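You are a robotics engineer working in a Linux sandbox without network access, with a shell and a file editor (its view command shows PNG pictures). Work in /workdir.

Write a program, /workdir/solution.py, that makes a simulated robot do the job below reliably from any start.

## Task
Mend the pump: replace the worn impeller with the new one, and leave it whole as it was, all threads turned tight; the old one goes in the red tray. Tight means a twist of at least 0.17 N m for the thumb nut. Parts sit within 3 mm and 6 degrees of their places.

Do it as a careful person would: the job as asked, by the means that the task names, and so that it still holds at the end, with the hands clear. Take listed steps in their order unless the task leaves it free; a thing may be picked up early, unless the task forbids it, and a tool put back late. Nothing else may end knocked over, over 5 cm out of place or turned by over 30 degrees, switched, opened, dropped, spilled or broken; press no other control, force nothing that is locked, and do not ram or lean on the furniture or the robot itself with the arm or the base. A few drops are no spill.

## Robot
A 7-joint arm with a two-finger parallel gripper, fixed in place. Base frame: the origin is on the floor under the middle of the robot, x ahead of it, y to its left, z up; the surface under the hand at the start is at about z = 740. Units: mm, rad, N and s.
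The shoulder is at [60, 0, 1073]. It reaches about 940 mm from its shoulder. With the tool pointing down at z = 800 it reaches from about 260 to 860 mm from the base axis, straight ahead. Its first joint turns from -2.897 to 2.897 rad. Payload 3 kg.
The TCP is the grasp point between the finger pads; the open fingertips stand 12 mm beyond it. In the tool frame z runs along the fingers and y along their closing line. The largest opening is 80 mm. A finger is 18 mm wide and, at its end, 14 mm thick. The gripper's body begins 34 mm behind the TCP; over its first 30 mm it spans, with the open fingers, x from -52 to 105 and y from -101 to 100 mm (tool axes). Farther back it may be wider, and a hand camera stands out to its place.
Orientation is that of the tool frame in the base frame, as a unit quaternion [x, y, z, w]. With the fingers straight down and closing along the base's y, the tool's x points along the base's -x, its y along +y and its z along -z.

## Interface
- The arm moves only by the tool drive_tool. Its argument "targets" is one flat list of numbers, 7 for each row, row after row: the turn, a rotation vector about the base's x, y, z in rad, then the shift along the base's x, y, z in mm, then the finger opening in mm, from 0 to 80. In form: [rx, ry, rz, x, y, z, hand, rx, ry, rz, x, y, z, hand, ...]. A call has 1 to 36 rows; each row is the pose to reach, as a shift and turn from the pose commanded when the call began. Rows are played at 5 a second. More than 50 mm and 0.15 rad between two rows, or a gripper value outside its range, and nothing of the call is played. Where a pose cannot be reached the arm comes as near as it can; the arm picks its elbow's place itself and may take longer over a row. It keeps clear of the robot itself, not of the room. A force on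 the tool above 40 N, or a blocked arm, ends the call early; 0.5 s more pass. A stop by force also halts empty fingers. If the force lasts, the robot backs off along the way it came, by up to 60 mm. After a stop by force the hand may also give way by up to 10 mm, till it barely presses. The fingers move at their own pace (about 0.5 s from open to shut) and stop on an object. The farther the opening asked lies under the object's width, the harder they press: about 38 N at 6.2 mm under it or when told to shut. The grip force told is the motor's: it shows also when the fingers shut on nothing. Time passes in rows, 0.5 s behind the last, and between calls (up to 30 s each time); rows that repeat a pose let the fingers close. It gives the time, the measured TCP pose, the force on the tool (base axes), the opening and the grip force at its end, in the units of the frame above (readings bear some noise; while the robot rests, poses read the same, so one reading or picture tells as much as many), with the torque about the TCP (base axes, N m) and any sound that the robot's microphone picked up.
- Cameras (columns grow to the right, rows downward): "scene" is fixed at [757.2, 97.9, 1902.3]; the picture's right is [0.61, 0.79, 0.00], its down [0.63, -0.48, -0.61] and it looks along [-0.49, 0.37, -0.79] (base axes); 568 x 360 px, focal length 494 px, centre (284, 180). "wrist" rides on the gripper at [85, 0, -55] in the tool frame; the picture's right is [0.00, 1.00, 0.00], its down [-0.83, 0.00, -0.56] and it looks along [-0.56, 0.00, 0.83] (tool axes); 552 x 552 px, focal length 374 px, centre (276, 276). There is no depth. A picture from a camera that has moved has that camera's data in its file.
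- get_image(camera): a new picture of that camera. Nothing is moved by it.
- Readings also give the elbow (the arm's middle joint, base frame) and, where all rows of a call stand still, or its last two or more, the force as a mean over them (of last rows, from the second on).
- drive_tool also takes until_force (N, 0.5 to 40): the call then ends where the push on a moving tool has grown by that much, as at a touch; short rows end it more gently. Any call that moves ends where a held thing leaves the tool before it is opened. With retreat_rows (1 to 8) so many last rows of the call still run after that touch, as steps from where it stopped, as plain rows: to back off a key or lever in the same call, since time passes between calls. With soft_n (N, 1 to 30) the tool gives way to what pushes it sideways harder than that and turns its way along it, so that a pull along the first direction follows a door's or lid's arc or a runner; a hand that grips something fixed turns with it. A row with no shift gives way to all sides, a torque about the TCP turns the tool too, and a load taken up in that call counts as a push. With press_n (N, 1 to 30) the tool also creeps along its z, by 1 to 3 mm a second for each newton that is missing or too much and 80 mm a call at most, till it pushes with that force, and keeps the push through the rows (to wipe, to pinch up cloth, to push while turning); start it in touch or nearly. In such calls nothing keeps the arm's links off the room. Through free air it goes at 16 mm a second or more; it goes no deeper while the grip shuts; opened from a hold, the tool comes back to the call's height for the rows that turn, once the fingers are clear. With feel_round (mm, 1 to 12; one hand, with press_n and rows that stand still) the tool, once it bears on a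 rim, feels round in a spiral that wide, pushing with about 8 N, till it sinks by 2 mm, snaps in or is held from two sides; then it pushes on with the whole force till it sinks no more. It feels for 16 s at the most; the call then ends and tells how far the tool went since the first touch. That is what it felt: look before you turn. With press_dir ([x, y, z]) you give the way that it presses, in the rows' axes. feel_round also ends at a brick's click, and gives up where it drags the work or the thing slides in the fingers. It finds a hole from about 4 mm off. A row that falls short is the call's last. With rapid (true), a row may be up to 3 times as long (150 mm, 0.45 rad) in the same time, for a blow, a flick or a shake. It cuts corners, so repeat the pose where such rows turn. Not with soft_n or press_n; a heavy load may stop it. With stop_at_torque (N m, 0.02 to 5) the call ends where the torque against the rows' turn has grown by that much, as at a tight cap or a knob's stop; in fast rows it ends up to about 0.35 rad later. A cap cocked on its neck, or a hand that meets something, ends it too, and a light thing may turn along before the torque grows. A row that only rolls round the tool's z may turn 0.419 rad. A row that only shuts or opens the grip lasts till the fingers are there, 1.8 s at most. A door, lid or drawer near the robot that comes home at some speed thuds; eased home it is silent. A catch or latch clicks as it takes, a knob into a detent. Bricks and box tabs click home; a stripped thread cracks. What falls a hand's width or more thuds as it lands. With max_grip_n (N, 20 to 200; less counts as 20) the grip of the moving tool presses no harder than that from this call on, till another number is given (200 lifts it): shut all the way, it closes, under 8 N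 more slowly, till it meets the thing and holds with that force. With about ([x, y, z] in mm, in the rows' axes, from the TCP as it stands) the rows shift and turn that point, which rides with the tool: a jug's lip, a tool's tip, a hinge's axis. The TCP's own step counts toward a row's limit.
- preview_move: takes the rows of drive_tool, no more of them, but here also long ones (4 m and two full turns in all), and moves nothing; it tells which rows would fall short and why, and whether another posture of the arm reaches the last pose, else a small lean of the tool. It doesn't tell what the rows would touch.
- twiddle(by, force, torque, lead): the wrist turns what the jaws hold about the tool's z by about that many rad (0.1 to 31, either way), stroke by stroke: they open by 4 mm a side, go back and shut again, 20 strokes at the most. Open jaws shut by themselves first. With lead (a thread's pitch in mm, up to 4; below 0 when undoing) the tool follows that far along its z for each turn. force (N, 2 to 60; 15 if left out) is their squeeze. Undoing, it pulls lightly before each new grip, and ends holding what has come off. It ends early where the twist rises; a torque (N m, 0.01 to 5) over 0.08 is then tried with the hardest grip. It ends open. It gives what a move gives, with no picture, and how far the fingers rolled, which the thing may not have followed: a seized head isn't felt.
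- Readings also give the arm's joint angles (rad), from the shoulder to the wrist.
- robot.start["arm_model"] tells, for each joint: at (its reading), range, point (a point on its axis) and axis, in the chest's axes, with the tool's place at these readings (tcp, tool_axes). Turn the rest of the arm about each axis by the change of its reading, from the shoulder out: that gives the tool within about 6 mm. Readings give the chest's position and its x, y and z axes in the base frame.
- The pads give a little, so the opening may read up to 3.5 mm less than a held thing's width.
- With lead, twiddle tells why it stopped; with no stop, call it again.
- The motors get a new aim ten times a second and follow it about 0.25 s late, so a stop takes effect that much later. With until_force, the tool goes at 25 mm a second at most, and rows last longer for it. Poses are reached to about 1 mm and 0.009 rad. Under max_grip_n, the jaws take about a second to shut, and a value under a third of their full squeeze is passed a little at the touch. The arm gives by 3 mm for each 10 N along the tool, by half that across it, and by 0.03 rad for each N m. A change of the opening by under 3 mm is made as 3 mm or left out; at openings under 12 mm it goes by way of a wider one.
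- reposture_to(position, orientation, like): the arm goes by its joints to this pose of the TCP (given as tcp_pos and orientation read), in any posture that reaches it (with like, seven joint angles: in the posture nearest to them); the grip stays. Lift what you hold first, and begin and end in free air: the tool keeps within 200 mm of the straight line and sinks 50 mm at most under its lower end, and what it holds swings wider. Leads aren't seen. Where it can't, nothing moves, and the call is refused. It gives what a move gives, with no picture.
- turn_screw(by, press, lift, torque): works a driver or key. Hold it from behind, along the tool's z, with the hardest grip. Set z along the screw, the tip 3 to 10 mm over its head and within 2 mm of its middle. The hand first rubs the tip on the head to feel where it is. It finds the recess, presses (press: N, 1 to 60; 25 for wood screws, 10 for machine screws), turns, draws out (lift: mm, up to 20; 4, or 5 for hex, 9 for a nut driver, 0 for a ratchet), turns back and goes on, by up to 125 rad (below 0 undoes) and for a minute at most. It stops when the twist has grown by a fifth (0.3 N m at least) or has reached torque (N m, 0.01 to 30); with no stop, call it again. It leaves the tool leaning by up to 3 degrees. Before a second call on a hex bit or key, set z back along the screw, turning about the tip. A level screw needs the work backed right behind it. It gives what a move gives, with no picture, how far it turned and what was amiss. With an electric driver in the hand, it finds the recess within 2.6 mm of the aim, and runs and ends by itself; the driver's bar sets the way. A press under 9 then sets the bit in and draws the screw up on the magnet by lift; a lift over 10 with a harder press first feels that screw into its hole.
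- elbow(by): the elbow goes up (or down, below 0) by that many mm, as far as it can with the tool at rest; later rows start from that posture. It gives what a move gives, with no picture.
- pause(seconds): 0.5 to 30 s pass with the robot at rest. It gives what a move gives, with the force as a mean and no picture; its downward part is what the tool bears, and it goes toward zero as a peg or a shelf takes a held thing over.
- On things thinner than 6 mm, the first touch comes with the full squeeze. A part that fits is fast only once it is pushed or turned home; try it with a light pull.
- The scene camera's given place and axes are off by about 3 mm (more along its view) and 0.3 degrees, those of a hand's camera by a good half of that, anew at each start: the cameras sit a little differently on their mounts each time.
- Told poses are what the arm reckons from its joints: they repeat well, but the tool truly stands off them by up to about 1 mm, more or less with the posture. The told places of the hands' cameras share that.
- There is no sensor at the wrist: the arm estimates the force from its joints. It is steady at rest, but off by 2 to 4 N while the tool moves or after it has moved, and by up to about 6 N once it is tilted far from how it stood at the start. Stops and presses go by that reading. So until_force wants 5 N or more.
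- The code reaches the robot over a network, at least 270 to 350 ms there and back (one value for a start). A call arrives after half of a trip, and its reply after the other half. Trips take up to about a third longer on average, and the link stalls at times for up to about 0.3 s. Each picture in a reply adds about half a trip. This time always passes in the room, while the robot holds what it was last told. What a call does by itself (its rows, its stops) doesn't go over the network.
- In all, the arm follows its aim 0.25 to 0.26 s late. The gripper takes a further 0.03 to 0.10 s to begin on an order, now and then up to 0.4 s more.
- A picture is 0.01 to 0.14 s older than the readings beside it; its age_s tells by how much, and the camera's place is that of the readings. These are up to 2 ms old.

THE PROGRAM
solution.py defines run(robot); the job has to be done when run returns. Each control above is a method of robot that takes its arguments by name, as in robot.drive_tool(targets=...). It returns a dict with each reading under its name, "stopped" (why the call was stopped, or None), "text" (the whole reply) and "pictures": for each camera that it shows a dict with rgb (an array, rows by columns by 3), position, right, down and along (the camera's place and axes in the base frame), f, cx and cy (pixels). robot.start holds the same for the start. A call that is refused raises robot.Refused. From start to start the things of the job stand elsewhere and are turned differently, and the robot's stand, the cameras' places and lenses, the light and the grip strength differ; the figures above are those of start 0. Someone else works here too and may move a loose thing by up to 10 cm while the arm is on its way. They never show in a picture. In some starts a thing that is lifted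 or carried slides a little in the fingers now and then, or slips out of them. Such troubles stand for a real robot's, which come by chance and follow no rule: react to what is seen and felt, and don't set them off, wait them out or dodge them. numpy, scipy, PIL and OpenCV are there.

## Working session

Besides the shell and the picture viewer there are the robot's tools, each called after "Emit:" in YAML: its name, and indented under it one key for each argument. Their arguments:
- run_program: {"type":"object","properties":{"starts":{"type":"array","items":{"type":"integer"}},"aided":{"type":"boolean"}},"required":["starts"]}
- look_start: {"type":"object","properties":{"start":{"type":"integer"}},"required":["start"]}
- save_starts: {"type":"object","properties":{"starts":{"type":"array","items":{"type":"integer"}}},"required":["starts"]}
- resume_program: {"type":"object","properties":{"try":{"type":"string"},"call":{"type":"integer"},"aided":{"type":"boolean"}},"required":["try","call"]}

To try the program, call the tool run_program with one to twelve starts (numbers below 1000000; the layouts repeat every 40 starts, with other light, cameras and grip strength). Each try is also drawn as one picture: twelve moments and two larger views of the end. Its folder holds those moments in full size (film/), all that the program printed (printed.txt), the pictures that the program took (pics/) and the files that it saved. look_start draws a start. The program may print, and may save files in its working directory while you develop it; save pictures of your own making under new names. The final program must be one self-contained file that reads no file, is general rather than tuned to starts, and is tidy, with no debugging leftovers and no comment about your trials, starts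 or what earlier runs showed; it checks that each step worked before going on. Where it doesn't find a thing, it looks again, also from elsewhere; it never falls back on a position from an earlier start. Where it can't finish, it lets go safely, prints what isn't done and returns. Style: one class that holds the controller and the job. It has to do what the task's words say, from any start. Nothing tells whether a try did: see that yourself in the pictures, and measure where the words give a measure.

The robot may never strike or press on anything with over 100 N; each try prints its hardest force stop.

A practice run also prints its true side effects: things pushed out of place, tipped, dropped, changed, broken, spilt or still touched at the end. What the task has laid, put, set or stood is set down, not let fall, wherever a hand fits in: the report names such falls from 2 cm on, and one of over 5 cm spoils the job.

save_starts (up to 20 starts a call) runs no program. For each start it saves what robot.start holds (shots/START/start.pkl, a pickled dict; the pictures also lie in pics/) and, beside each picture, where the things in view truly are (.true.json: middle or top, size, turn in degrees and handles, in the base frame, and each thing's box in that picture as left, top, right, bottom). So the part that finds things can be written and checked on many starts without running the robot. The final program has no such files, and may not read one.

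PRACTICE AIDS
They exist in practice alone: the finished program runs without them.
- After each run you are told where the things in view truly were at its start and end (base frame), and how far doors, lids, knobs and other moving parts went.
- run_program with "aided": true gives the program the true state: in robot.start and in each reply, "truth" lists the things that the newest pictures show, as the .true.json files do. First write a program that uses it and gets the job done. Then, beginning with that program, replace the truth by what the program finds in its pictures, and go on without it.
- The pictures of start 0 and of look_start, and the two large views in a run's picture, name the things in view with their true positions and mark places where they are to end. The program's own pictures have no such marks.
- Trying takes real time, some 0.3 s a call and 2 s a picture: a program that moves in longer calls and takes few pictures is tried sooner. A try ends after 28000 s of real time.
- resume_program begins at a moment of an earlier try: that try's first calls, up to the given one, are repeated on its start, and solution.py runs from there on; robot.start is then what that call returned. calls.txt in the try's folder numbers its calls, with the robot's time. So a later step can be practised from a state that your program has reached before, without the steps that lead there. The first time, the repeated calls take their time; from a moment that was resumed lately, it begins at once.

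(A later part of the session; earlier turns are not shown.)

```bash
cd /workdir; ls; wc -l main.py; sed -n 1,330p main.py
```

```text
base7.py
bundle.py
crop.py
dbg.py
devtail.py
dims.py
e1.py
e2.py
e3.py
e4.py
e5.py
e6.py
e7.py
e8.py
ed.py
fit22.py
hooks.py
hue.py
kin.py
lib.py
main.py
pics
plan.py
plan2.py
plan3.py
plan4.py
plan5.py
plan6.py
runs
shots
show.py
solution.py
start0
t1.py
t2.py
t2b.py
t3.py
tmp
util.py
vis.py
989 main.py
"""Mend the pump: nuts off, housing off, worn impeller into the red tray, new one on, all back and tight.

Poses are 4 x 4 matrices in the base frame (mm, rad). Things are described as tubes and blocks, and
are located by fitting the outlines of these to the edges in the wrist camera's pictures.
"""
import math

import cv2
import numpy as np
from scipy.spatial.transform import Rotation as Rot


# ------------------------------------------------------------------------------------------ geometry

def frame(at=(0, 0, 0), turn=(0, 0, 0)):
    pose = np.eye(4)
    pose[:3, :3] = Rot.from_rotvec(turn).as_matrix()
    pose[:3, 3] = at
    return pose


def inverse(pose):
    back = np.eye(4)
    back[:3, :3] = pose[:3, :3].T
    back[:3, 3] = -pose[:3, :3].T @ pose[:3, 3]
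    return back


def moved(pose, points):
    return points @ pose[:3, :3].T + pose[:3, 3]


def raised(pose, height):
    return frame((0, 0, height)) @ pose


def spun(pose, angle):
    """The pose turned about the vertical through its origin."""
    return frame(pose[:3, 3], (0, 0, angle)) @ frame(-pose[:3, 3]) @ pose


def hand_frame(at, yaw, pitch=0.0):
    """Fingers down and the camera looking towards yaw; a pitch leans the fingertips that way."""
    return frame(at, (0, 0, yaw)) @ frame(turn=(0, math.pi - pitch, 0))


def heading(pose):
    """Direction of a pose's y axis on the floor; for the pump, the way from its outlet to its back."""
    return math.atan2(pose[1, 1], pose[0, 1])


def tilt(pose):
    return math.acos(np.clip(pose[2, 2], -1, 1))


def apart(a, b):
    return math.hypot(*(a[:2, 3] - b[:2, 3]))


def unit(angle):
    return np.array([math.cos(angle), math.sin(angle)])


def wrap(angle):
    return (angle + math.pi) % math.tau - math.pi


# -------------------------------------------------------------------------------------------- shapes

def tube(radius, z0, z1, x=0, bore=0, edges="top bottom sides"):
    half = np.array([radius, radius, (z1 - z0) / 2])
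    return dict(pose=frame((x, 0, (z0 + z1) / 2)), half=half, round=True, bore=bore, edges=edges)


def block(x0, x1, y0, y1, z0, z1, edges=""):
    low, high = np.array([x0, y0, z0]), np.array([x1, y1, z1])
    return dict(pose=frame((low + high) / 2), half=(high - low) / 2, round=False, bore=0, edges=edges)


def placed(solids, pose):
    return [dict(solid, pose=pose @ solid["pose"]) for solid in solids]


def vanes(height, edges):
    return [placed([block(7, 17, -1, 1, 2, height, edges)], frame(turn=(0, 0, k * math.pi / 2)))[0] for k in range(4)]


STUD_X, STUD_TOP, PUMP_TOP, PLATE_TOP, TRAY_FLOOR = 48, 114, 120, 8, 4
MOTOR = [block(-80, 80, -55, 55, 0, PLATE_TOP, "top"),
         block(-50, 50, -53, -31, PLATE_TOP, PLATE_TOP + 0.1, "top"),  # outlet label
         block(-35, 35, -28, 28, 8, 50), block(-25, 25, 20, 50, 8, 48),
         block(-62, 62, -17, 17, 50, 56), tube(34, 50, 56, edges=""),
         tube(28, 56, 62, bore=23, edges="top bottom"),  # seal
         tube(21.5, 56, 68, edges=""),
         tube(3, 56, 111, STUD_X, edges="sides"), tube(3, 56, 111, -STUD_X, edges="sides")]
HOUSING = [tube(28, 0, 38), tube(12, 38, 56, bore=9, edges="top sides"),
           tube(8, 12, 38, STUD_X, 3.8), tube(8, 12, 38, -STUD_X, 3.8), block(-42, 42, -3, 3, 16, 36),
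           *placed([tube(9, 22, 52, bore=6.5, edges="top sides")], frame((12, 0, 20), (math.pi / 2, 0, 0)))]
IMPELLER = [tube(18, 0, 2, edges="top bottom"), tube(7, 2, 25, bore=3.5, edges="top sides")]
TRAY = [block(-50, 50, 36, 40, 0, 22), block(-50, 50, -40, -36, 0, 22),
        block(46, 50, -40, 40, 0, 22), block(-50, -46, -40, 40, 0, 22)]

# grip: height of the TCP over the part's foot; width: what the fingers hold there; size: its radius;
# seat: its pose on the pump; free: how far over the seat it is clear of studs and shaft;
# turns: the turn after which it looks the same; face: a ring (radius, height) on which its
# blueness, counted from that of the board, lies within the given bounds.
NUT = dict(solids=[tube(12.35, 4, 14, bore=3.4), tube(6, 0, 4, edges="")], grip=13.5, width=25, size=13, free=14,
           turns=0, face=(8, 14), blueness=(-3, -0.3))
WHEEL = dict(grip=27, width=14, size=18, seat=frame((0, 0, 68)), free=18, face=(12, 2))
THINGS = {
    "pump": dict(solids=MOTOR, size=100, turns=math.tau),
    "tray": dict(solids=TRAY, size=64),
    "left nut": dict(NUT, seat=frame((-STUD_X, 0, 100))),
    "right nut": dict(NUT, seat=frame((STUD_X, 0, 100))),
    "housing": dict(solids=HOUSING, grip=55, width=24, size=58, seat=frame((0, 0, 62)), free=41, turns=math.tau,
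                    face=(20, 38), blueness=(-0.02, 0.5)),
    "worn impeller": dict(WHEEL, solids=IMPELLER + vanes(8, ""), turns=0, blueness=(-0.5, 0.02)),
    "new impeller": dict(WHEEL, solids=IMPELLER + vanes(12, "top"), turns=math.pi / 2, blueness=(0.04, 0.5)),
}
NUTS = ("left nut", "right nut")
THREAD_LENGTH, THREAD_PITCH = 6.2, 1.0
TIGHT = 0.25  # N m, with a margin over the 0.17 asked for

BOARD_GUESS = 749.0
ARM_SPAN, WRIST_OFFSET, WRIST_HEIGHT = 719.3, 87.8, 207.1
ROLL_RANGE = (-1.85, 3.4)  # hand yaw, counted from the bearing, that the last joint allows
STROKE, STROKE_START = 4.8, -1.6
MAST = np.array([-165.0, 170.0])
ROUND_THE_MAST = [[1.52, -0.12, 1.56, 2.62, 0.86, 1.25, 1.5], [2.04, -1.0, 1.05, 2.8, 0.6, 1.45, 1.0],
                  [2.21, -1.46, 0.3, 2.79, 0.2, 1.88, 0.45], [2.0, -1.3, 0.0, 2.71, -0.04, 1.87, 0.21],
                  [1.3, -0.09, 0.0, 2.15, 0.0, 1.08, 0.0]]

# How far a fit may stray from its guess: shifts along and turns about x, y and z.
ON_FLOOR = (5, 5, 0.3, 0.002, 0.002, 0.1)
ANY_LEVEL = (5, 5, 4, 0.002, 0.002, 0.1)
ON_STUDS = (0.15, 0.15, 4, 0.005, 0.005, 0.05)
IN_HAND = (4, 0.5, 4, 0.02, 0.15, 0.1)
CAMERA_PLAY = (1.2, 1.2, 1.2, 0.003, 0.003, 0.003)
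GOOD_MATCH = 0.42


def outline(solid, eye):
    """Points on a solid's edges and their tangents, in its own frame, as seen from the eye."""
    a, b, h = solid["half"]
    lines, points, tangents = [], [np.zeros((0, 3))], [np.zeros((0, 3))]
    for z in [z for z, end in ((h, "top"), (-h, "bottom")) if end in solid["edges"]]:
        if solid["round"]:
            for radius in filter(None, (a, solid["bore"] if (eye[2] - z) * z > 0 else 0)):
                t = np.linspace(0, math.tau, 16 + 4 * int(radius / 2.3), endpoint=False)
                points.append(np.stack([radius * np.cos(t), radius * np.sin(t), 0 * t + z], 1))
                tangents.append(np.stack([-np.sin(t), np.cos(t), 0 * t], 1))
        else:
            corners = np.array([(a, b, z), (-a, b, z), (-a, -b, z), (a, -b, z)])
            lines += [(corners[i - 1], corners[i]) for i in range(4)]
    distance = math.hypot(eye[0], eye[1])
    if "sides" in solid["edges"] and distance > 1.2 * a:
        for side in (-1, 1):
            rim = a * unit(math.atan2(eye[1], eye[0]) + side * math.acos(a / distance))
            lines.append((np.array([*rim, -h]), np.array([*rim, h])))
    for start, end in lines:
        length = np.linalg.norm(end - start)
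        steps = np.arange(1.5, length - 1, 3)[:, None]
        points.append(start + (end - start) * steps / length)
        tangents.append((end - start) / length + 0 * steps)
    return np.vstack(points), np.vstack(tangents)


def hides(solid, points, eye):
    """Which points the solid hides from the eye."""
    half = solid["half"] - 0.25
    if half.min() <= 0:
        return np.zeros(len(points), bool)
    back = inverse(solid["pose"])
    start = moved(back, points)
    ray = moved(back, eye) - start + 1e-9
    t0, t1 = (-half - start) / ray, (half - start) / ray
    enter, leave = np.minimum(t0, t1).max(1), np.maximum(t0, t1).min(1)
    if solid["round"]:
        square = (ray[:, :2] ** 2).sum(1)
        middle = -(start[:, :2] * ray[:, :2]).sum(1) / square
        span = np.sqrt(np.maximum(middle ** 2 - ((start[:, :2] ** 2).sum(1) - half[0] ** 2) / square, 0))
        enter, leave = np.maximum(enter, middle - span), np.minimum(leave, middle + span)
    return np.maximum(enter, 0) < np.minimum(leave, 1)


def cloud(solids):
    """Points that fill the solids."""
    points = [np.zeros((0, 3))]
    for solid in solids:
        axes = [np.linspace(-half, half, 2 + int(half / 4)) for half in solid["half"]]
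        grid = np.stack(np.meshgrid(*axes), -1).reshape(-1, 3)
        if solid["round"]:
            grid[:, :2] /= np.maximum(np.hypot(grid[:, 0], grid[:, 1]) / solid["half"][0], 1)[:, None]
        points.append(moved(solid["pose"], grid))
    return np.vstack(points)


def clearance(tool, opening, points):
    """Least distance between the hand and the points."""
    half = opening / 2
    hand = [block(-9, 9, half, half + 14, -12, 12), block(-9, 9, -half - 14, -half, -12, 12),
            block(-13, 13, -half - 30, half + 30, -34, -12), block(-52, 105, -101, 101, -200, -34)]
    local = moved(inverse(tool), points)
    return min(np.linalg.norm(np.maximum(abs(local - box["pose"][:3, 3]) - box["half"], 0), axis=1).min(initial=99)
               for box in hand)


# ------------------------------------------------------------------------------------------ pictures

def gradients(rgb):
    """Colour gradients, and the edge field: the doubled edge direction, of length up to 1."""
    smooth = cv2.GaussianBlur(rgb.astype(np.float32), (0, 0), 0.7)
    gx, gy = cv2.Sobel(smooth, -1, 1, 0) / 8, cv2.Sobel(smooth, -1, 0, 1) / 8
    xx, yy, xy = (gx * gx).sum(2), (gy * gy).sum(2), (gx * gy).sum(2)
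    grain = (0.03 * smooth.mean(2) + 3) ** 2
    return gx, gy, np.dstack([xx - yy, 2 * xy]) / (xx + yy + grain)[..., None]


def make_view(picture, mount=np.eye(4), blockers=()):
    told = frame(picture["position"])
    told[:3, :3] = Rot.from_matrix(np.array([picture[k] for k in ("right", "down", "along")]).T).as_matrix()
    rgb = np.asarray(picture["rgb"], np.float32)
    gx, gy, field = gradients(rgb)
    light = np.log(cv2.GaussianBlur(rgb, (0, 0), 1.2) + 10)
    return dict(camera=told @ mount, f=picture["f"], centre=np.array([picture["cx"], picture["cy"]]) - 0.5,
                rgb=rgb, gx=gx, gy=gy, field=field, wide=cv2.GaussianBlur(field, (0, 0), 2),
                hue=light[..., ::2] - light[..., 1:2], blockers=list(blockers))


def pixels(view, points):
    local = moved(inverse(view["camera"]), points)
    return view["centre"] + view["f"] * local[..., :2] / np.maximum(local[..., 2:], 1)


def sample(image, at):
    at = np.array(at, np.float32, ndmin=3)
    return cv2.remap(image, at[..., 0], at[..., 1], cv2.INTER_LINEAR)


def unhidden(view, points, solids):
    seen = np.ones(len(points), bool)
    for solid in solids:
        seen &= ~hides(solid, points, view["camera"][:3, 3])
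    return seen


def in_sight(view, points, solids=()):
    at = pixels(view, points)
    inside = (at > 4).all(1) & (at < np.array(view["rgb"].shape[1::-1]) - 5).all(1)
    return inside & unhidden(view, points, [*solids, *view["blockers"]])


def visible_edges(view, solids, others):
    """The edge points that the view shows, their pixels and normals there, and their share of all it could show."""
    points, tangents = [], []
    for solid in solids:
        p, t = outline(solid, moved(inverse(solid["pose"]), view["camera"][:3, 3]))
        points.append(moved(solid["pose"], p))
        tangents.append(t @ solid["pose"][:3, :3].T)
    points, tangents = np.vstack(points), np.vstack(tangents)
    facing = unhidden(view, points, solids)
    seen = facing & in_sight(view, points, others)
    at = pixels(view, points[seen])
    along = pixels(view, points[seen] + 0.1 * tangents[seen]) - at
    normals = along[:, ::-1] * (-1, 1) / (np.linalg.norm(along, axis=1)[:, None] + 1e-9)
    return points[seen], at, normals, seen.sum() / max(facing.sum(), 1)


def agreement(view, solids, others=(), field="field"):
    """How well the picture's edges follow the outlines: about 0 by chance, 1 at best."""
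    _, at, normal, share = visible_edges(view, solids, others)
    if len(at) < 25:
        return 0.0
    double = np.stack([normal[:, 0] ** 2 - normal[:, 1] ** 2, 2 * normal[:, 0] * normal[:, 1]], 1)
    return float((sample(view[field], at)[0] * double).sum(1).mean()) * min(1.0, share / 0.55)


def edge_offsets(view, at, normal, reach):
    """Distance along each normal to the likeliest edge, and a weight for it."""
    steps = np.arange(-2 * reach - 0.5, 2 * reach + 0.6, 0.5)
    gx, gy = (sample(view[key], at[:, None] + steps[:, None] * normal[:, None]) for key in ("gx", "gy"))
    nx, ny = normal[:, 0, None, None], normal[:, 1, None, None]
    across, along = np.linalg.norm(gx * nx + gy * ny, axis=2), np.linalg.norm(gy * nx - gx * ny, axis=2)
    before, here, after = across[:, :-2], across[:, 1:-1], across[:, 2:]
    merit = ((here >= before) & (here > after)) * np.maximum(here - along[:, 1:-1], 0) / (here + 12)
    merit = merit * np.exp(-0.5 * (steps[1:-1] / reach) ** 2)
    best = np.arange(len(at)), merit.argmax(1)
    peak = 0.25 * (after - before)[best] / np.maximum((2 * here - before - after)[best], 1e-3)
    return steps[1:-1][best[1]] + np.clip(peak, -0.5, 0.5), merit[best]


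def fit(views, solids, guess, play, others=(), pivot=None, camera_play=(1e-6,) * 6):
    """Refine a pose, along and about the pivot's axes, till the outlines lie on the views' edges.

    Returns the pose, the poorest agreement among the views and a correction of the camera's mount.
    """
    pivot = frame(guess[:3, 3]) if pivot is None else pivot
    sigma, state = np.array([*play, *camera_play], float), np.zeros(12)

    def unpack(x):
        shift, mount = pivot @ frame(x[:3], x[3:6]) @ inverse(pivot), frame(x[6:9], x[9:])
        return shift, mount, [dict(view, camera=view["camera"] @ mount) for view in views]

    for reach in (6, 4, 3, 2, 1.5, 1, 1):
        shift, _, current = unpack(state)
        nudged = [unpack(state + step) for step in np.diag(sigma * 1e-3)]
        rows = []
        for i, view in enumerate(current):
            points, at, normal, _ = visible_edges(view, placed(solids, shift @ guess), others)
            if len(at) < 12:
                return guess, 0.0, np.eye(4)
            points = moved(inverse(shift), points)
            slopes = [((pixels(v[i], moved(s, points)) - at) * normal).sum(1) * 1e3 for s, _, v in nudged]
            rows.append(np.column_stack([*edge_offsets(view, at, normal, reach), *slopes]))
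        offset, weight, slope = np.split(np.vstack(rows), (1, 2), axis=1)
        step = np.zeros((12, 1))
        for _ in range(5):
            trusted = (slope * weight / (1 + ((offset - slope @ step) / (0.5 * reach)) ** 2)).T
            step = np.linalg.solve(trusted @ slope + np.eye(12), trusted @ offset - (state / sigma)[:, None])
        state += step[:, 0] * sigma
    shift, mount, current = unpack(state)
    return shift @ guess, min(agreement(view, placed(solids, shift @ guess), others) for view in current), mount


def floor_grid(centre, level, cell, count):
    steps = (np.arange(count) - count / 2) * cell
    x, y = np.meshgrid(centre[0] + steps, centre[1] + steps)
    return np.dstack([x, y, np.full_like(x, level)])
```

```bash
cd /workdir; sed -n 330,680p main.py
```

```text
def gaze(view, level):
    """Where the camera's axis meets that height."""
    eye, along = view["camera"][:3, 3], view["camera"][:3, 2]
    return (eye + along * (level - eye[2]) / along[2])[:2]


def ring_centres(view, solids, level, count=6):
    """Likely places of an upright thing, told by the circles about its axis."""
    cell, size = 1.25, 560
    rings = [(solid["pose"][2, 3] + solid["half"][2], radius) for solid in solids
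             if solid["round"] and "top" in solid["edges"] and not solid["pose"][:2, 3].any()
             for radius in (solid["half"][0], solid["bore"]) if radius]
    total = np.zeros((size, size), np.float32)
    y, x = np.mgrid[-28:29, -28:29]
    for height, radius in rings:
        grid = floor_grid(gaze(view, level), level + height, cell, size)
        field = gradients(sample(view["rgb"], pixels(view, grid)))[2]
        ring = np.exp(-0.5 * (np.hypot(x, y) - radius / cell) ** 2 / 0.8 ** 2)
        for k, wave in enumerate((np.cos, np.sin)):
            total += cv2.filter2D(field[..., k], -1, ring * wave(2 * np.arctan2(y, x)) / ring.sum())
    peaks = total == cv2.dilate(total, np.ones((15, 15)))
    return [np.array([*p[:2], level]) for p in grid[peaks][np.argsort(-total[peaks])[:count]]]


def red_rectangle(view, level):
    """Pose of the tray, if the view shows all of it."""
    grid = floor_grid(gaze(view, level), level + 11, 2, 400)
    red = sample(view["hue"], pixels(view, grid))[..., 0] > 0.5
    red = cv2.morphologyEx(red.astype(np.uint8), cv2.MORPH_CLOSE, np.ones((3, 3)))
    for contour in cv2.findContours(red, cv2.RETR_EXTERNAL, cv2.CHAIN_APPROX_NONE)[0]:
        rim = grid[contour[:, 0, 1], contour[:, 0, 0]]
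        centre, (length, width), degrees = cv2.minAreaRect(rim[:, :2].astype(np.float32))
        if 88 < max(length, width) < 135 and 68 < min(length, width) < 115 and in_sight(view, rim).mean() > 0.9:
            return frame((*centre, level), (0, 0, math.radians(degrees + 90 * (width > length))))
    return None


# --------------------------------------------------------------------------------------------- robot

class PumpRepair:
    """Controller and job. A step that meets trouble raises RuntimeError and is begun anew."""

    def __init__(self, robot):
        self.robot = robot
        self.reading = robot.start
        self.tool = self.measured_tool()
        self.opening = 80.0
        self.shoulder = np.add(robot.start["chest position"], robot.start["arm_model"]["point"][1])
        self.mount = np.eye(4)
        self.board = BOARD_GUESS
        self.wood = None  # hue of the board
        self.room = None  # points of the board, and how far each is from anything but bare wood
        self.loose = {}  # poses of the things that stand by themselves
        self.fitted = {name: THINGS[name]["seat"] for name in (*NUTS, "housing", "worn impeller")}
        self.held, self.grasp = None, None  # the part in the fingers and its pose in the tool frame
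        self.pump_shift = np.zeros(2)

    # ---- the arm

    def measured_tool(self):
        return frame(self.reading["tcp_pos"], Rot.from_quat(self.reading["orientation"]).as_rotvec())

    def settle(self):
        self.reading = self.robot.pause(seconds=0.5)
        self.tool = self.measured_tool()

    def bearing(self, at):
        return math.atan2(at[1] - self.shoulder[1], at[0] - self.shoulder[0])

    def radius(self, at):
        return np.hypot(at[0] - self.shoulder[0], at[1] - self.shoulder[1])

    def spare_reach(self, tool):
        way = tool[:3, 3] - WRIST_HEIGHT * tool[:3, 2] - self.shoulder
        return ARM_SPAN - math.hypot(np.linalg.norm(np.cross(way, tool[:3, 2])) - WRIST_OFFSET, way @ tool[:3, 2])

    def split(self, tool):
        """A tool pose as position, lean and yaw, the yaw unwrapped into the wrist's range."""
        lean = np.cross((0, 0, -1), tool[:3, 2])
        lean *= math.atan2(np.linalg.norm(lean), -tool[2, 2]) / (np.linalg.norm(lean) + 1e-12)
        middle = self.bearing(tool[:3, 3]) + np.mean(ROLL_RANGE)
        return np.array([*tool[:3, 3], *lean, middle + wrap(heading(frame(turn=-lean) @ tool) - math.pi / 2 - middle)])

    def drive(self, rows, end, **options):
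        """Play rows that lead to the pose end. Returns whether the touch that was asked for stopped them."""
        self.reading = self.robot.drive_tool(targets=[float(v) for row in rows for v in row], **options)
        self.opening = rows[-1][6]
        stopped = self.reading["stopped"] or ("a pose was out of reach" if "out of reach" in self.reading["text"] else "")
        self.tool = self.measured_tool() if stopped else end
        if stopped and "as much as was asked" not in stopped:
            raise RuntimeError(stopped)
        return bool(stopped)

    def move(self, goal, opening=None, pace=45, **options):
        """Go straight to a tool pose, by at most pace mm a row. Returns whether a touch ended the move."""
        start, change = self.split(self.tool), self.split(goal) - self.split(self.tool)
        turn = abs(change[6]) + np.linalg.norm(change[3:6])
        count = max(1, math.ceil(np.linalg.norm(change[:3]) / pace), math.ceil(turn / 0.13))
        way = [frame(s[:3], s[3:6]) @ hand_frame((0, 0, 0), s[6])
               for s in start + change * np.arange(1, count + 1)[:, None] / count]
        for first in range(0, count, 22):
            part = way[first:first + 22]
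            rows = [[*Rot.from_matrix(pose[:3, :3] @ self.tool[:3, :3].T).as_rotvec(), *(pose - self.tool)[:3, 3],
                     self.opening if opening is None else opening] for pose in part]
            if self.drive(rows, part[-1], **options):
                return True
        return False

    def set_fingers(self, opening, **options):
        self.drive([[0] * 6 + [opening]] * 2, self.tool, **options)

    def safe_height(self):
        """Height of the TCP at which the hand and what it holds pass over everything."""
        hanging = THINGS[self.held]["grip"] + 5 if self.held else 14
        return self.board + PUMP_TOP + 10 + hanging

    def rise(self):
        if self.tool[2, 3] < self.safe_height() - 1:
            self.move(raised(self.tool, self.safe_height() - self.tool[2, 3]))

    def travel(self, goal, opening=None):
        """Go to a tool pose over the top of everything."""
        change = self.split(goal) - self.split(self.tool)
        if math.hypot(*change[:2]) > 6 or abs(change[3:]).sum() > 0.1:
            self.rise()
            if goal[2, 3] < self.safe_height() - 1:
                self.move(raised(goal, self.safe_height() - goal[2, 3]), opening)
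        self.move(goal, opening)

    def arm_at(self, angles):
        """Tool pose, joint points and joint axes at these joint angles."""
        start = self.robot.start
        model, pose, points, axes = start["arm_model"], frame(start["chest position"]), [], []
        for point, axis, change in zip(model["point"], model["axis"], np.subtract(angles, model["at"])):
            points.append(moved(pose, np.array(point)))
            axes.append(pose[:3, :3] @ axis)
            pose = pose @ frame(point, np.array(axis) / np.linalg.norm(axis) * change) @ frame(np.negative(point))
        return pose @ frame(model["tcp"], Rot.from_quat(start["orientation"]).as_rotvec()), points, axes

    def reposture(self, tool, like):
        self.reading = self.robot.reposture_to(position=tool[:3, 3].tolist(), like=[float(v) for v in like],
                                               orientation=Rot.from_matrix(tool[:3, :3]).as_quat().tolist())
        self.tool = self.measured_tool()
        if self.reading["stopped"]:
            raise RuntimeError(self.reading["stopped"])

    def unfold(self, bearing):
        """Take the working posture, first drawing the forearm out from behind the mast if it is there."""
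        _, points, axes = self.arm_at(self.reading["joint angles"])
        along, beside = ((MAST - points[4][:2]) @ axis[:2] / np.linalg.norm(axis[:2]) for axis in axes[4:6])
        if beside < 70 and -250 < along < 0:
            for angles in ROUND_THE_MAST:
                self.reposture(self.arm_at(angles)[0], angles)
        self.reposture(self.lookout(self.shoulder[:2] + 670 * unit(bearing)), [bearing, -0.09, 0, 2.15, 0, 1.08, 0])

    def lookout(self, at):
        """A high tool pose from which the camera overlooks that place."""
        bearing = self.bearing(at)
        out = np.clip(self.radius(at) - 150, 380, 660)
        return hand_frame((*(self.shoulder[:2] + out * unit(bearing)), self.board + 330), bearing)

    def best_hand(self, options, opening, ignore):
        """Of (tool pose, cost) pairs, the cheapest that is in reach and keeps the hand clear of things."""
        points = cloud(self.surroundings(ignore))
        rated = []
        for tool, cost in options:
            yaw = self.split(tool)[6]
            roll = yaw - self.bearing(tool[:3, 3])
            if apart(tool, self.tool) < 15:
                cost += 2 * abs(yaw - self.split(self.tool)[6])
            spare = min(self.spare_reach(tool), self.spare_reach(raised(tool, self.board + 185 - tool[2, 3])))
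            if ROLL_RANGE[0] <= roll <= ROLL_RANGE[1] and spare > 2:
                rated.append((cost + 0.5 * max(0, 8 - spare), tool))
        best, best_cost = None, math.inf
        for cost, tool in sorted(rated, key=lambda option: option[0]):
            if cost < best_cost:
                room = clearance(tool, opening, points)
                cost += 0.25 * max(0, 14 - room) + 100 * (room < 1)
                if cost < best_cost:
                    best, best_cost = tool, cost
        if best_cost >= 100:
            raise RuntimeError(f"the hand has no way to the {ignore}")
        return best

    # ---- seeing

    def place_of(self, name):
        if name == self.held:
            return self.tool @ self.grasp
        return self.loose["pump"] @ self.fitted[name] if name in self.fitted else self.loose[name]

    def height_of(self, name):
        """How far a part on the pump stands over its seat."""
        return self.fitted[name][2, 3] - THINGS[name]["seat"][2, 3]

    def shape(self, name):
        """A thing's solids; the pump's include the parts on it that show."""
        solids = list(THINGS[name]["solids"])
        if name == "pump":
            for part, pose in self.fitted.items():
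                if "impeller" not in part or "housing" not in self.fitted:
                    solids += placed(THINGS[part]["solids"], pose)
        return solids

    def surroundings(self, name):
        """The solids of all known things but the one named."""
        names = [*self.loose] + ([] if name == "pump" else [*self.fitted])
        return [solid for other in names if other != name
                for solid in placed(THINGS[other]["solids"], self.place_of(other))]

    def look(self):
        self.settle()
        picture = self.robot.get_image(camera="wrist")["pictures"]["wrist"]
        half = self.reading["width"] / 2 + 0.5
        fingers = [block(-10, 10, half, half + 70, -80, 13), block(-10, 10, -half - 70, -half, -80, 13)]
        return make_view(picture, self.mount, placed(fingers, self.tool))

    def screens(self, name):
        """What may hide the thing named."""
        carried = placed(THINGS[self.held]["solids"], self.place_of(self.held)) if self.held else []
        return self.surroundings(name) + carried

    def right_colour(self, view, name, pose):
        thing = THINGS[name]
        if "face" not in thing:
            return True
        ring = np.array([[*(thing["face"][0] * unit(0.4 * k)), thing["face"][1]] for k in range(16)])
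        blueness = np.median(sample(view["hue"], pixels(view, moved(pose, ring)))[0, :, 1]) - self.wood[1]
        return thing["blueness"][0] < blueness < thing["blueness"][1]

    def match(self, views, name, guess, play):
        """The thing's pose near a guess and how well it agrees; (None, 0) if it isn't there."""
        pose, score, _ = fit(views, self.shape(name), guess, play, self.screens(name))
        return (pose, score) if score > GOOD_MATCH and self.right_colour(views[-1], name, pose) else (None, 0)

    def search(self, view, name):
        """The pose of a thing that stands anywhere in the view, or None."""
        solids, turns = self.shape(name), THINGS[name]["turns"]
        best, best_score = None, 0
        for centre in ring_centres(view, solids, self.board):
            guesses = [frame(centre, (0, 0, yaw)) for yaw in np.arange(0, turns + 0.01, 0.09)]
            guess = max(guesses, key=lambda pose: agreement(view, placed(solids, pose), field="wide"))
            pose, score = self.match([view], name, guess, ANY_LEVEL)
            if score > best_score and abs(pose[2, 3] - self.board) < 15 and all(
                    apart(pose, self.loose[other]) > 15 for other in self.loose if other not in (name, "tray")):
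                best, best_score = pose, score
        return best

    def spot(self, view, name):
        """Note where a loose thing is, if the view shows it."""
        if name == "tray":
            pose = red_rectangle(view, self.board)
        else:
            pose = self.match([view], name, self.loose[name], ON_FLOOR)[0] if name in self.loose else None
            pose = self.search(view, name) if pose is None else pose
        if pose is not None:
            self.loose[name] = pose
        return pose is not None

    def hunt(self, name, around):
        """Look for a loose thing from above, ever farther from a place."""
        bearing, radius = self.bearing(around), self.radius(around)
        for turn, out in ((0, 0), (-0.35, 0), (0.35, 0), (0, -170), (0, 130), (-0.7, 0), (0.7, 0), (-1.1, 0), (1.1, 0)):
            if -1.2 < bearing + turn < 2.0:
                self.travel(self.lookout(self.shoulder[:2] + (radius + out) * unit(bearing + turn)))
                if self.spot(self.look(), name):
                    return
        raise RuntimeError(f"the {name} is nowhere to be seen")

    def hover(self, name, aim, opening=None):
        """Go to the tool pose aim(), which depends on a loose thing's place, and see that thing from there."""
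        for _ in range(5):
            self.travel(aim(), opening)
            before, view = self.loose[name], self.look()
            if self.held:
                self.check_grasp(view)
            if not self.spot(view, name):
                self.hunt(name, before[:2, 3])
            elif apart(before, self.loose[name]) < 6:
                return view
        raise RuntimeError(f"the {name} doesn't show in one place")

    def check_grasp(self, view):
        """Measure how the held part sits in the fingers."""
        thing = THINGS[self.held]
        if self.reading["width"] < thing["width"] - 6:
            raise RuntimeError(f"the {self.held} isn't in the fingers")
        solids = thing["solids"]
        pose, score, _ = fit([view], solids, self.tool @ self.grasp, IN_HAND, pivot=self.tool)
        if score < GOOD_MATCH + 0.1:
            guesses = [self.tool @ frame((x, 0, z), (0, pitch, 0)) @ self.grasp
                       for x in range(-6, 7, 2) for z in range(-4, 13, 2) for pitch in np.arange(-4, 5) * 0.1]
            guesses.sort(key=lambda guess: -agreement(view, placed(solids, guess), field="wide"))
            fits = [fit([view], solids, guess, IN_HAND, pivot=self.tool)[:2] for guess in guesses[:6]]
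            pose, score = max([(pose, score), *fits], key=lambda result: result[1])
        if score < GOOD_MATCH - 0.1:
            raise RuntimeError(f"can't see how the {self.held} sits in the fingers")
        self.grasp = inverse(self.tool) @ pose

    def see_on_pump(self, view, name, height=0.0):
        """Note how a part sits on the pump, near a height over its seat. Returns that height, or None."""
        seat = THINGS[name]["seat"]
        self.loose[name] = self.place_of(name)
        self.fitted.pop(name, None)
        if not self.spot(view, "pump"):
            return None
        pose = self.match([view], name, raised(self.loose["pump"] @ seat, height), ON_STUDS)[0]
        if pose is None or apart(pose, self.loose["pump"] @ seat) > 3 or tilt(pose) > 0.1:
            return None
        del self.loose[name]
        self.fitted[name] = inverse(self.loose["pump"]) @ pose
        return self.height_of(name)

    def over_pump(self, x, height, turn=0.0):
        """Tool pose over a point of the pump's stud line, facing the pump's front."""
        pump = self.loose["pump"]
        at = moved(pump, np.array([x, 0, height]))
        yaw = self.bearing(at) + np.clip(wrap(heading(pump) + turn - self.bearing(at)), *ROLL_RANGE)
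        return hand_frame(at, yaw)

    # ---- surveying

    def first_bearing(self):
        """Bearing of the brass and the yellow labels in the scene camera's picture."""
        view = make_view(self.robot.start["pictures"]["scene"])
        grid = floor_grid(self.shoulder, self.board + 30, 5, 360)
        hue = sample(view["hue"], pixels(view, grid))
        yellow = grid[(hue[..., 1] < -0.55) & (abs(hue[..., 0] - 0.15) < 0.25)]
        bearings = [self.bearing(at) for at in yellow if 480 < self.radius(at) < 880]
        bearings = [bearing for bearing in bearings if -1.1 < bearing < 1.9]
        return max(bearings, key=lambda b: np.sum(abs(np.subtract(bearings, b)) < 0.1), default=0.4)

    def find_pump(self):
        """Find the pump, and with it as a gauge the board's height and how the camera sits on the hand."""
        if "pump" not in self.loose:
            self.unfold(self.first_bearing())
            if not self.spot(self.look(), "pump"):
                self.hunt("pump", self.shoulder[:2] + 670 * unit(self.bearing(self.tool[:3, 3])))
        views = [self.hover("pump", lambda: self.lookout(self.loose["pump"][:2, 3]))]
        pump = self.loose["pump"]
        bearing = self.bearing(pump[:2, 3])
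        at = self.shoulder[:2] + min(self.radius(pump[:2, 3]), 770) * unit(bearing)
        for turn in (1.5, 0, -1.5):
            self.travel(hand_frame((*at, pump[2, 3] + 185), bearing + turn))
            views.append(self.look())
        pump, score, mount = fit(views, self.shape("pump"), pump, ANY_LEVEL, camera_play=CAMERA_PLAY)
        if score < GOOD_MATCH:
            raise RuntimeError("the views of the pump don't agree")
        self.mount, self.board = self.mount @ mount, pump[2, 3]
        self.loose["pump"] = frame(pump[:3, 3], (0, 0, heading(pump) - math.pi / 2))
```

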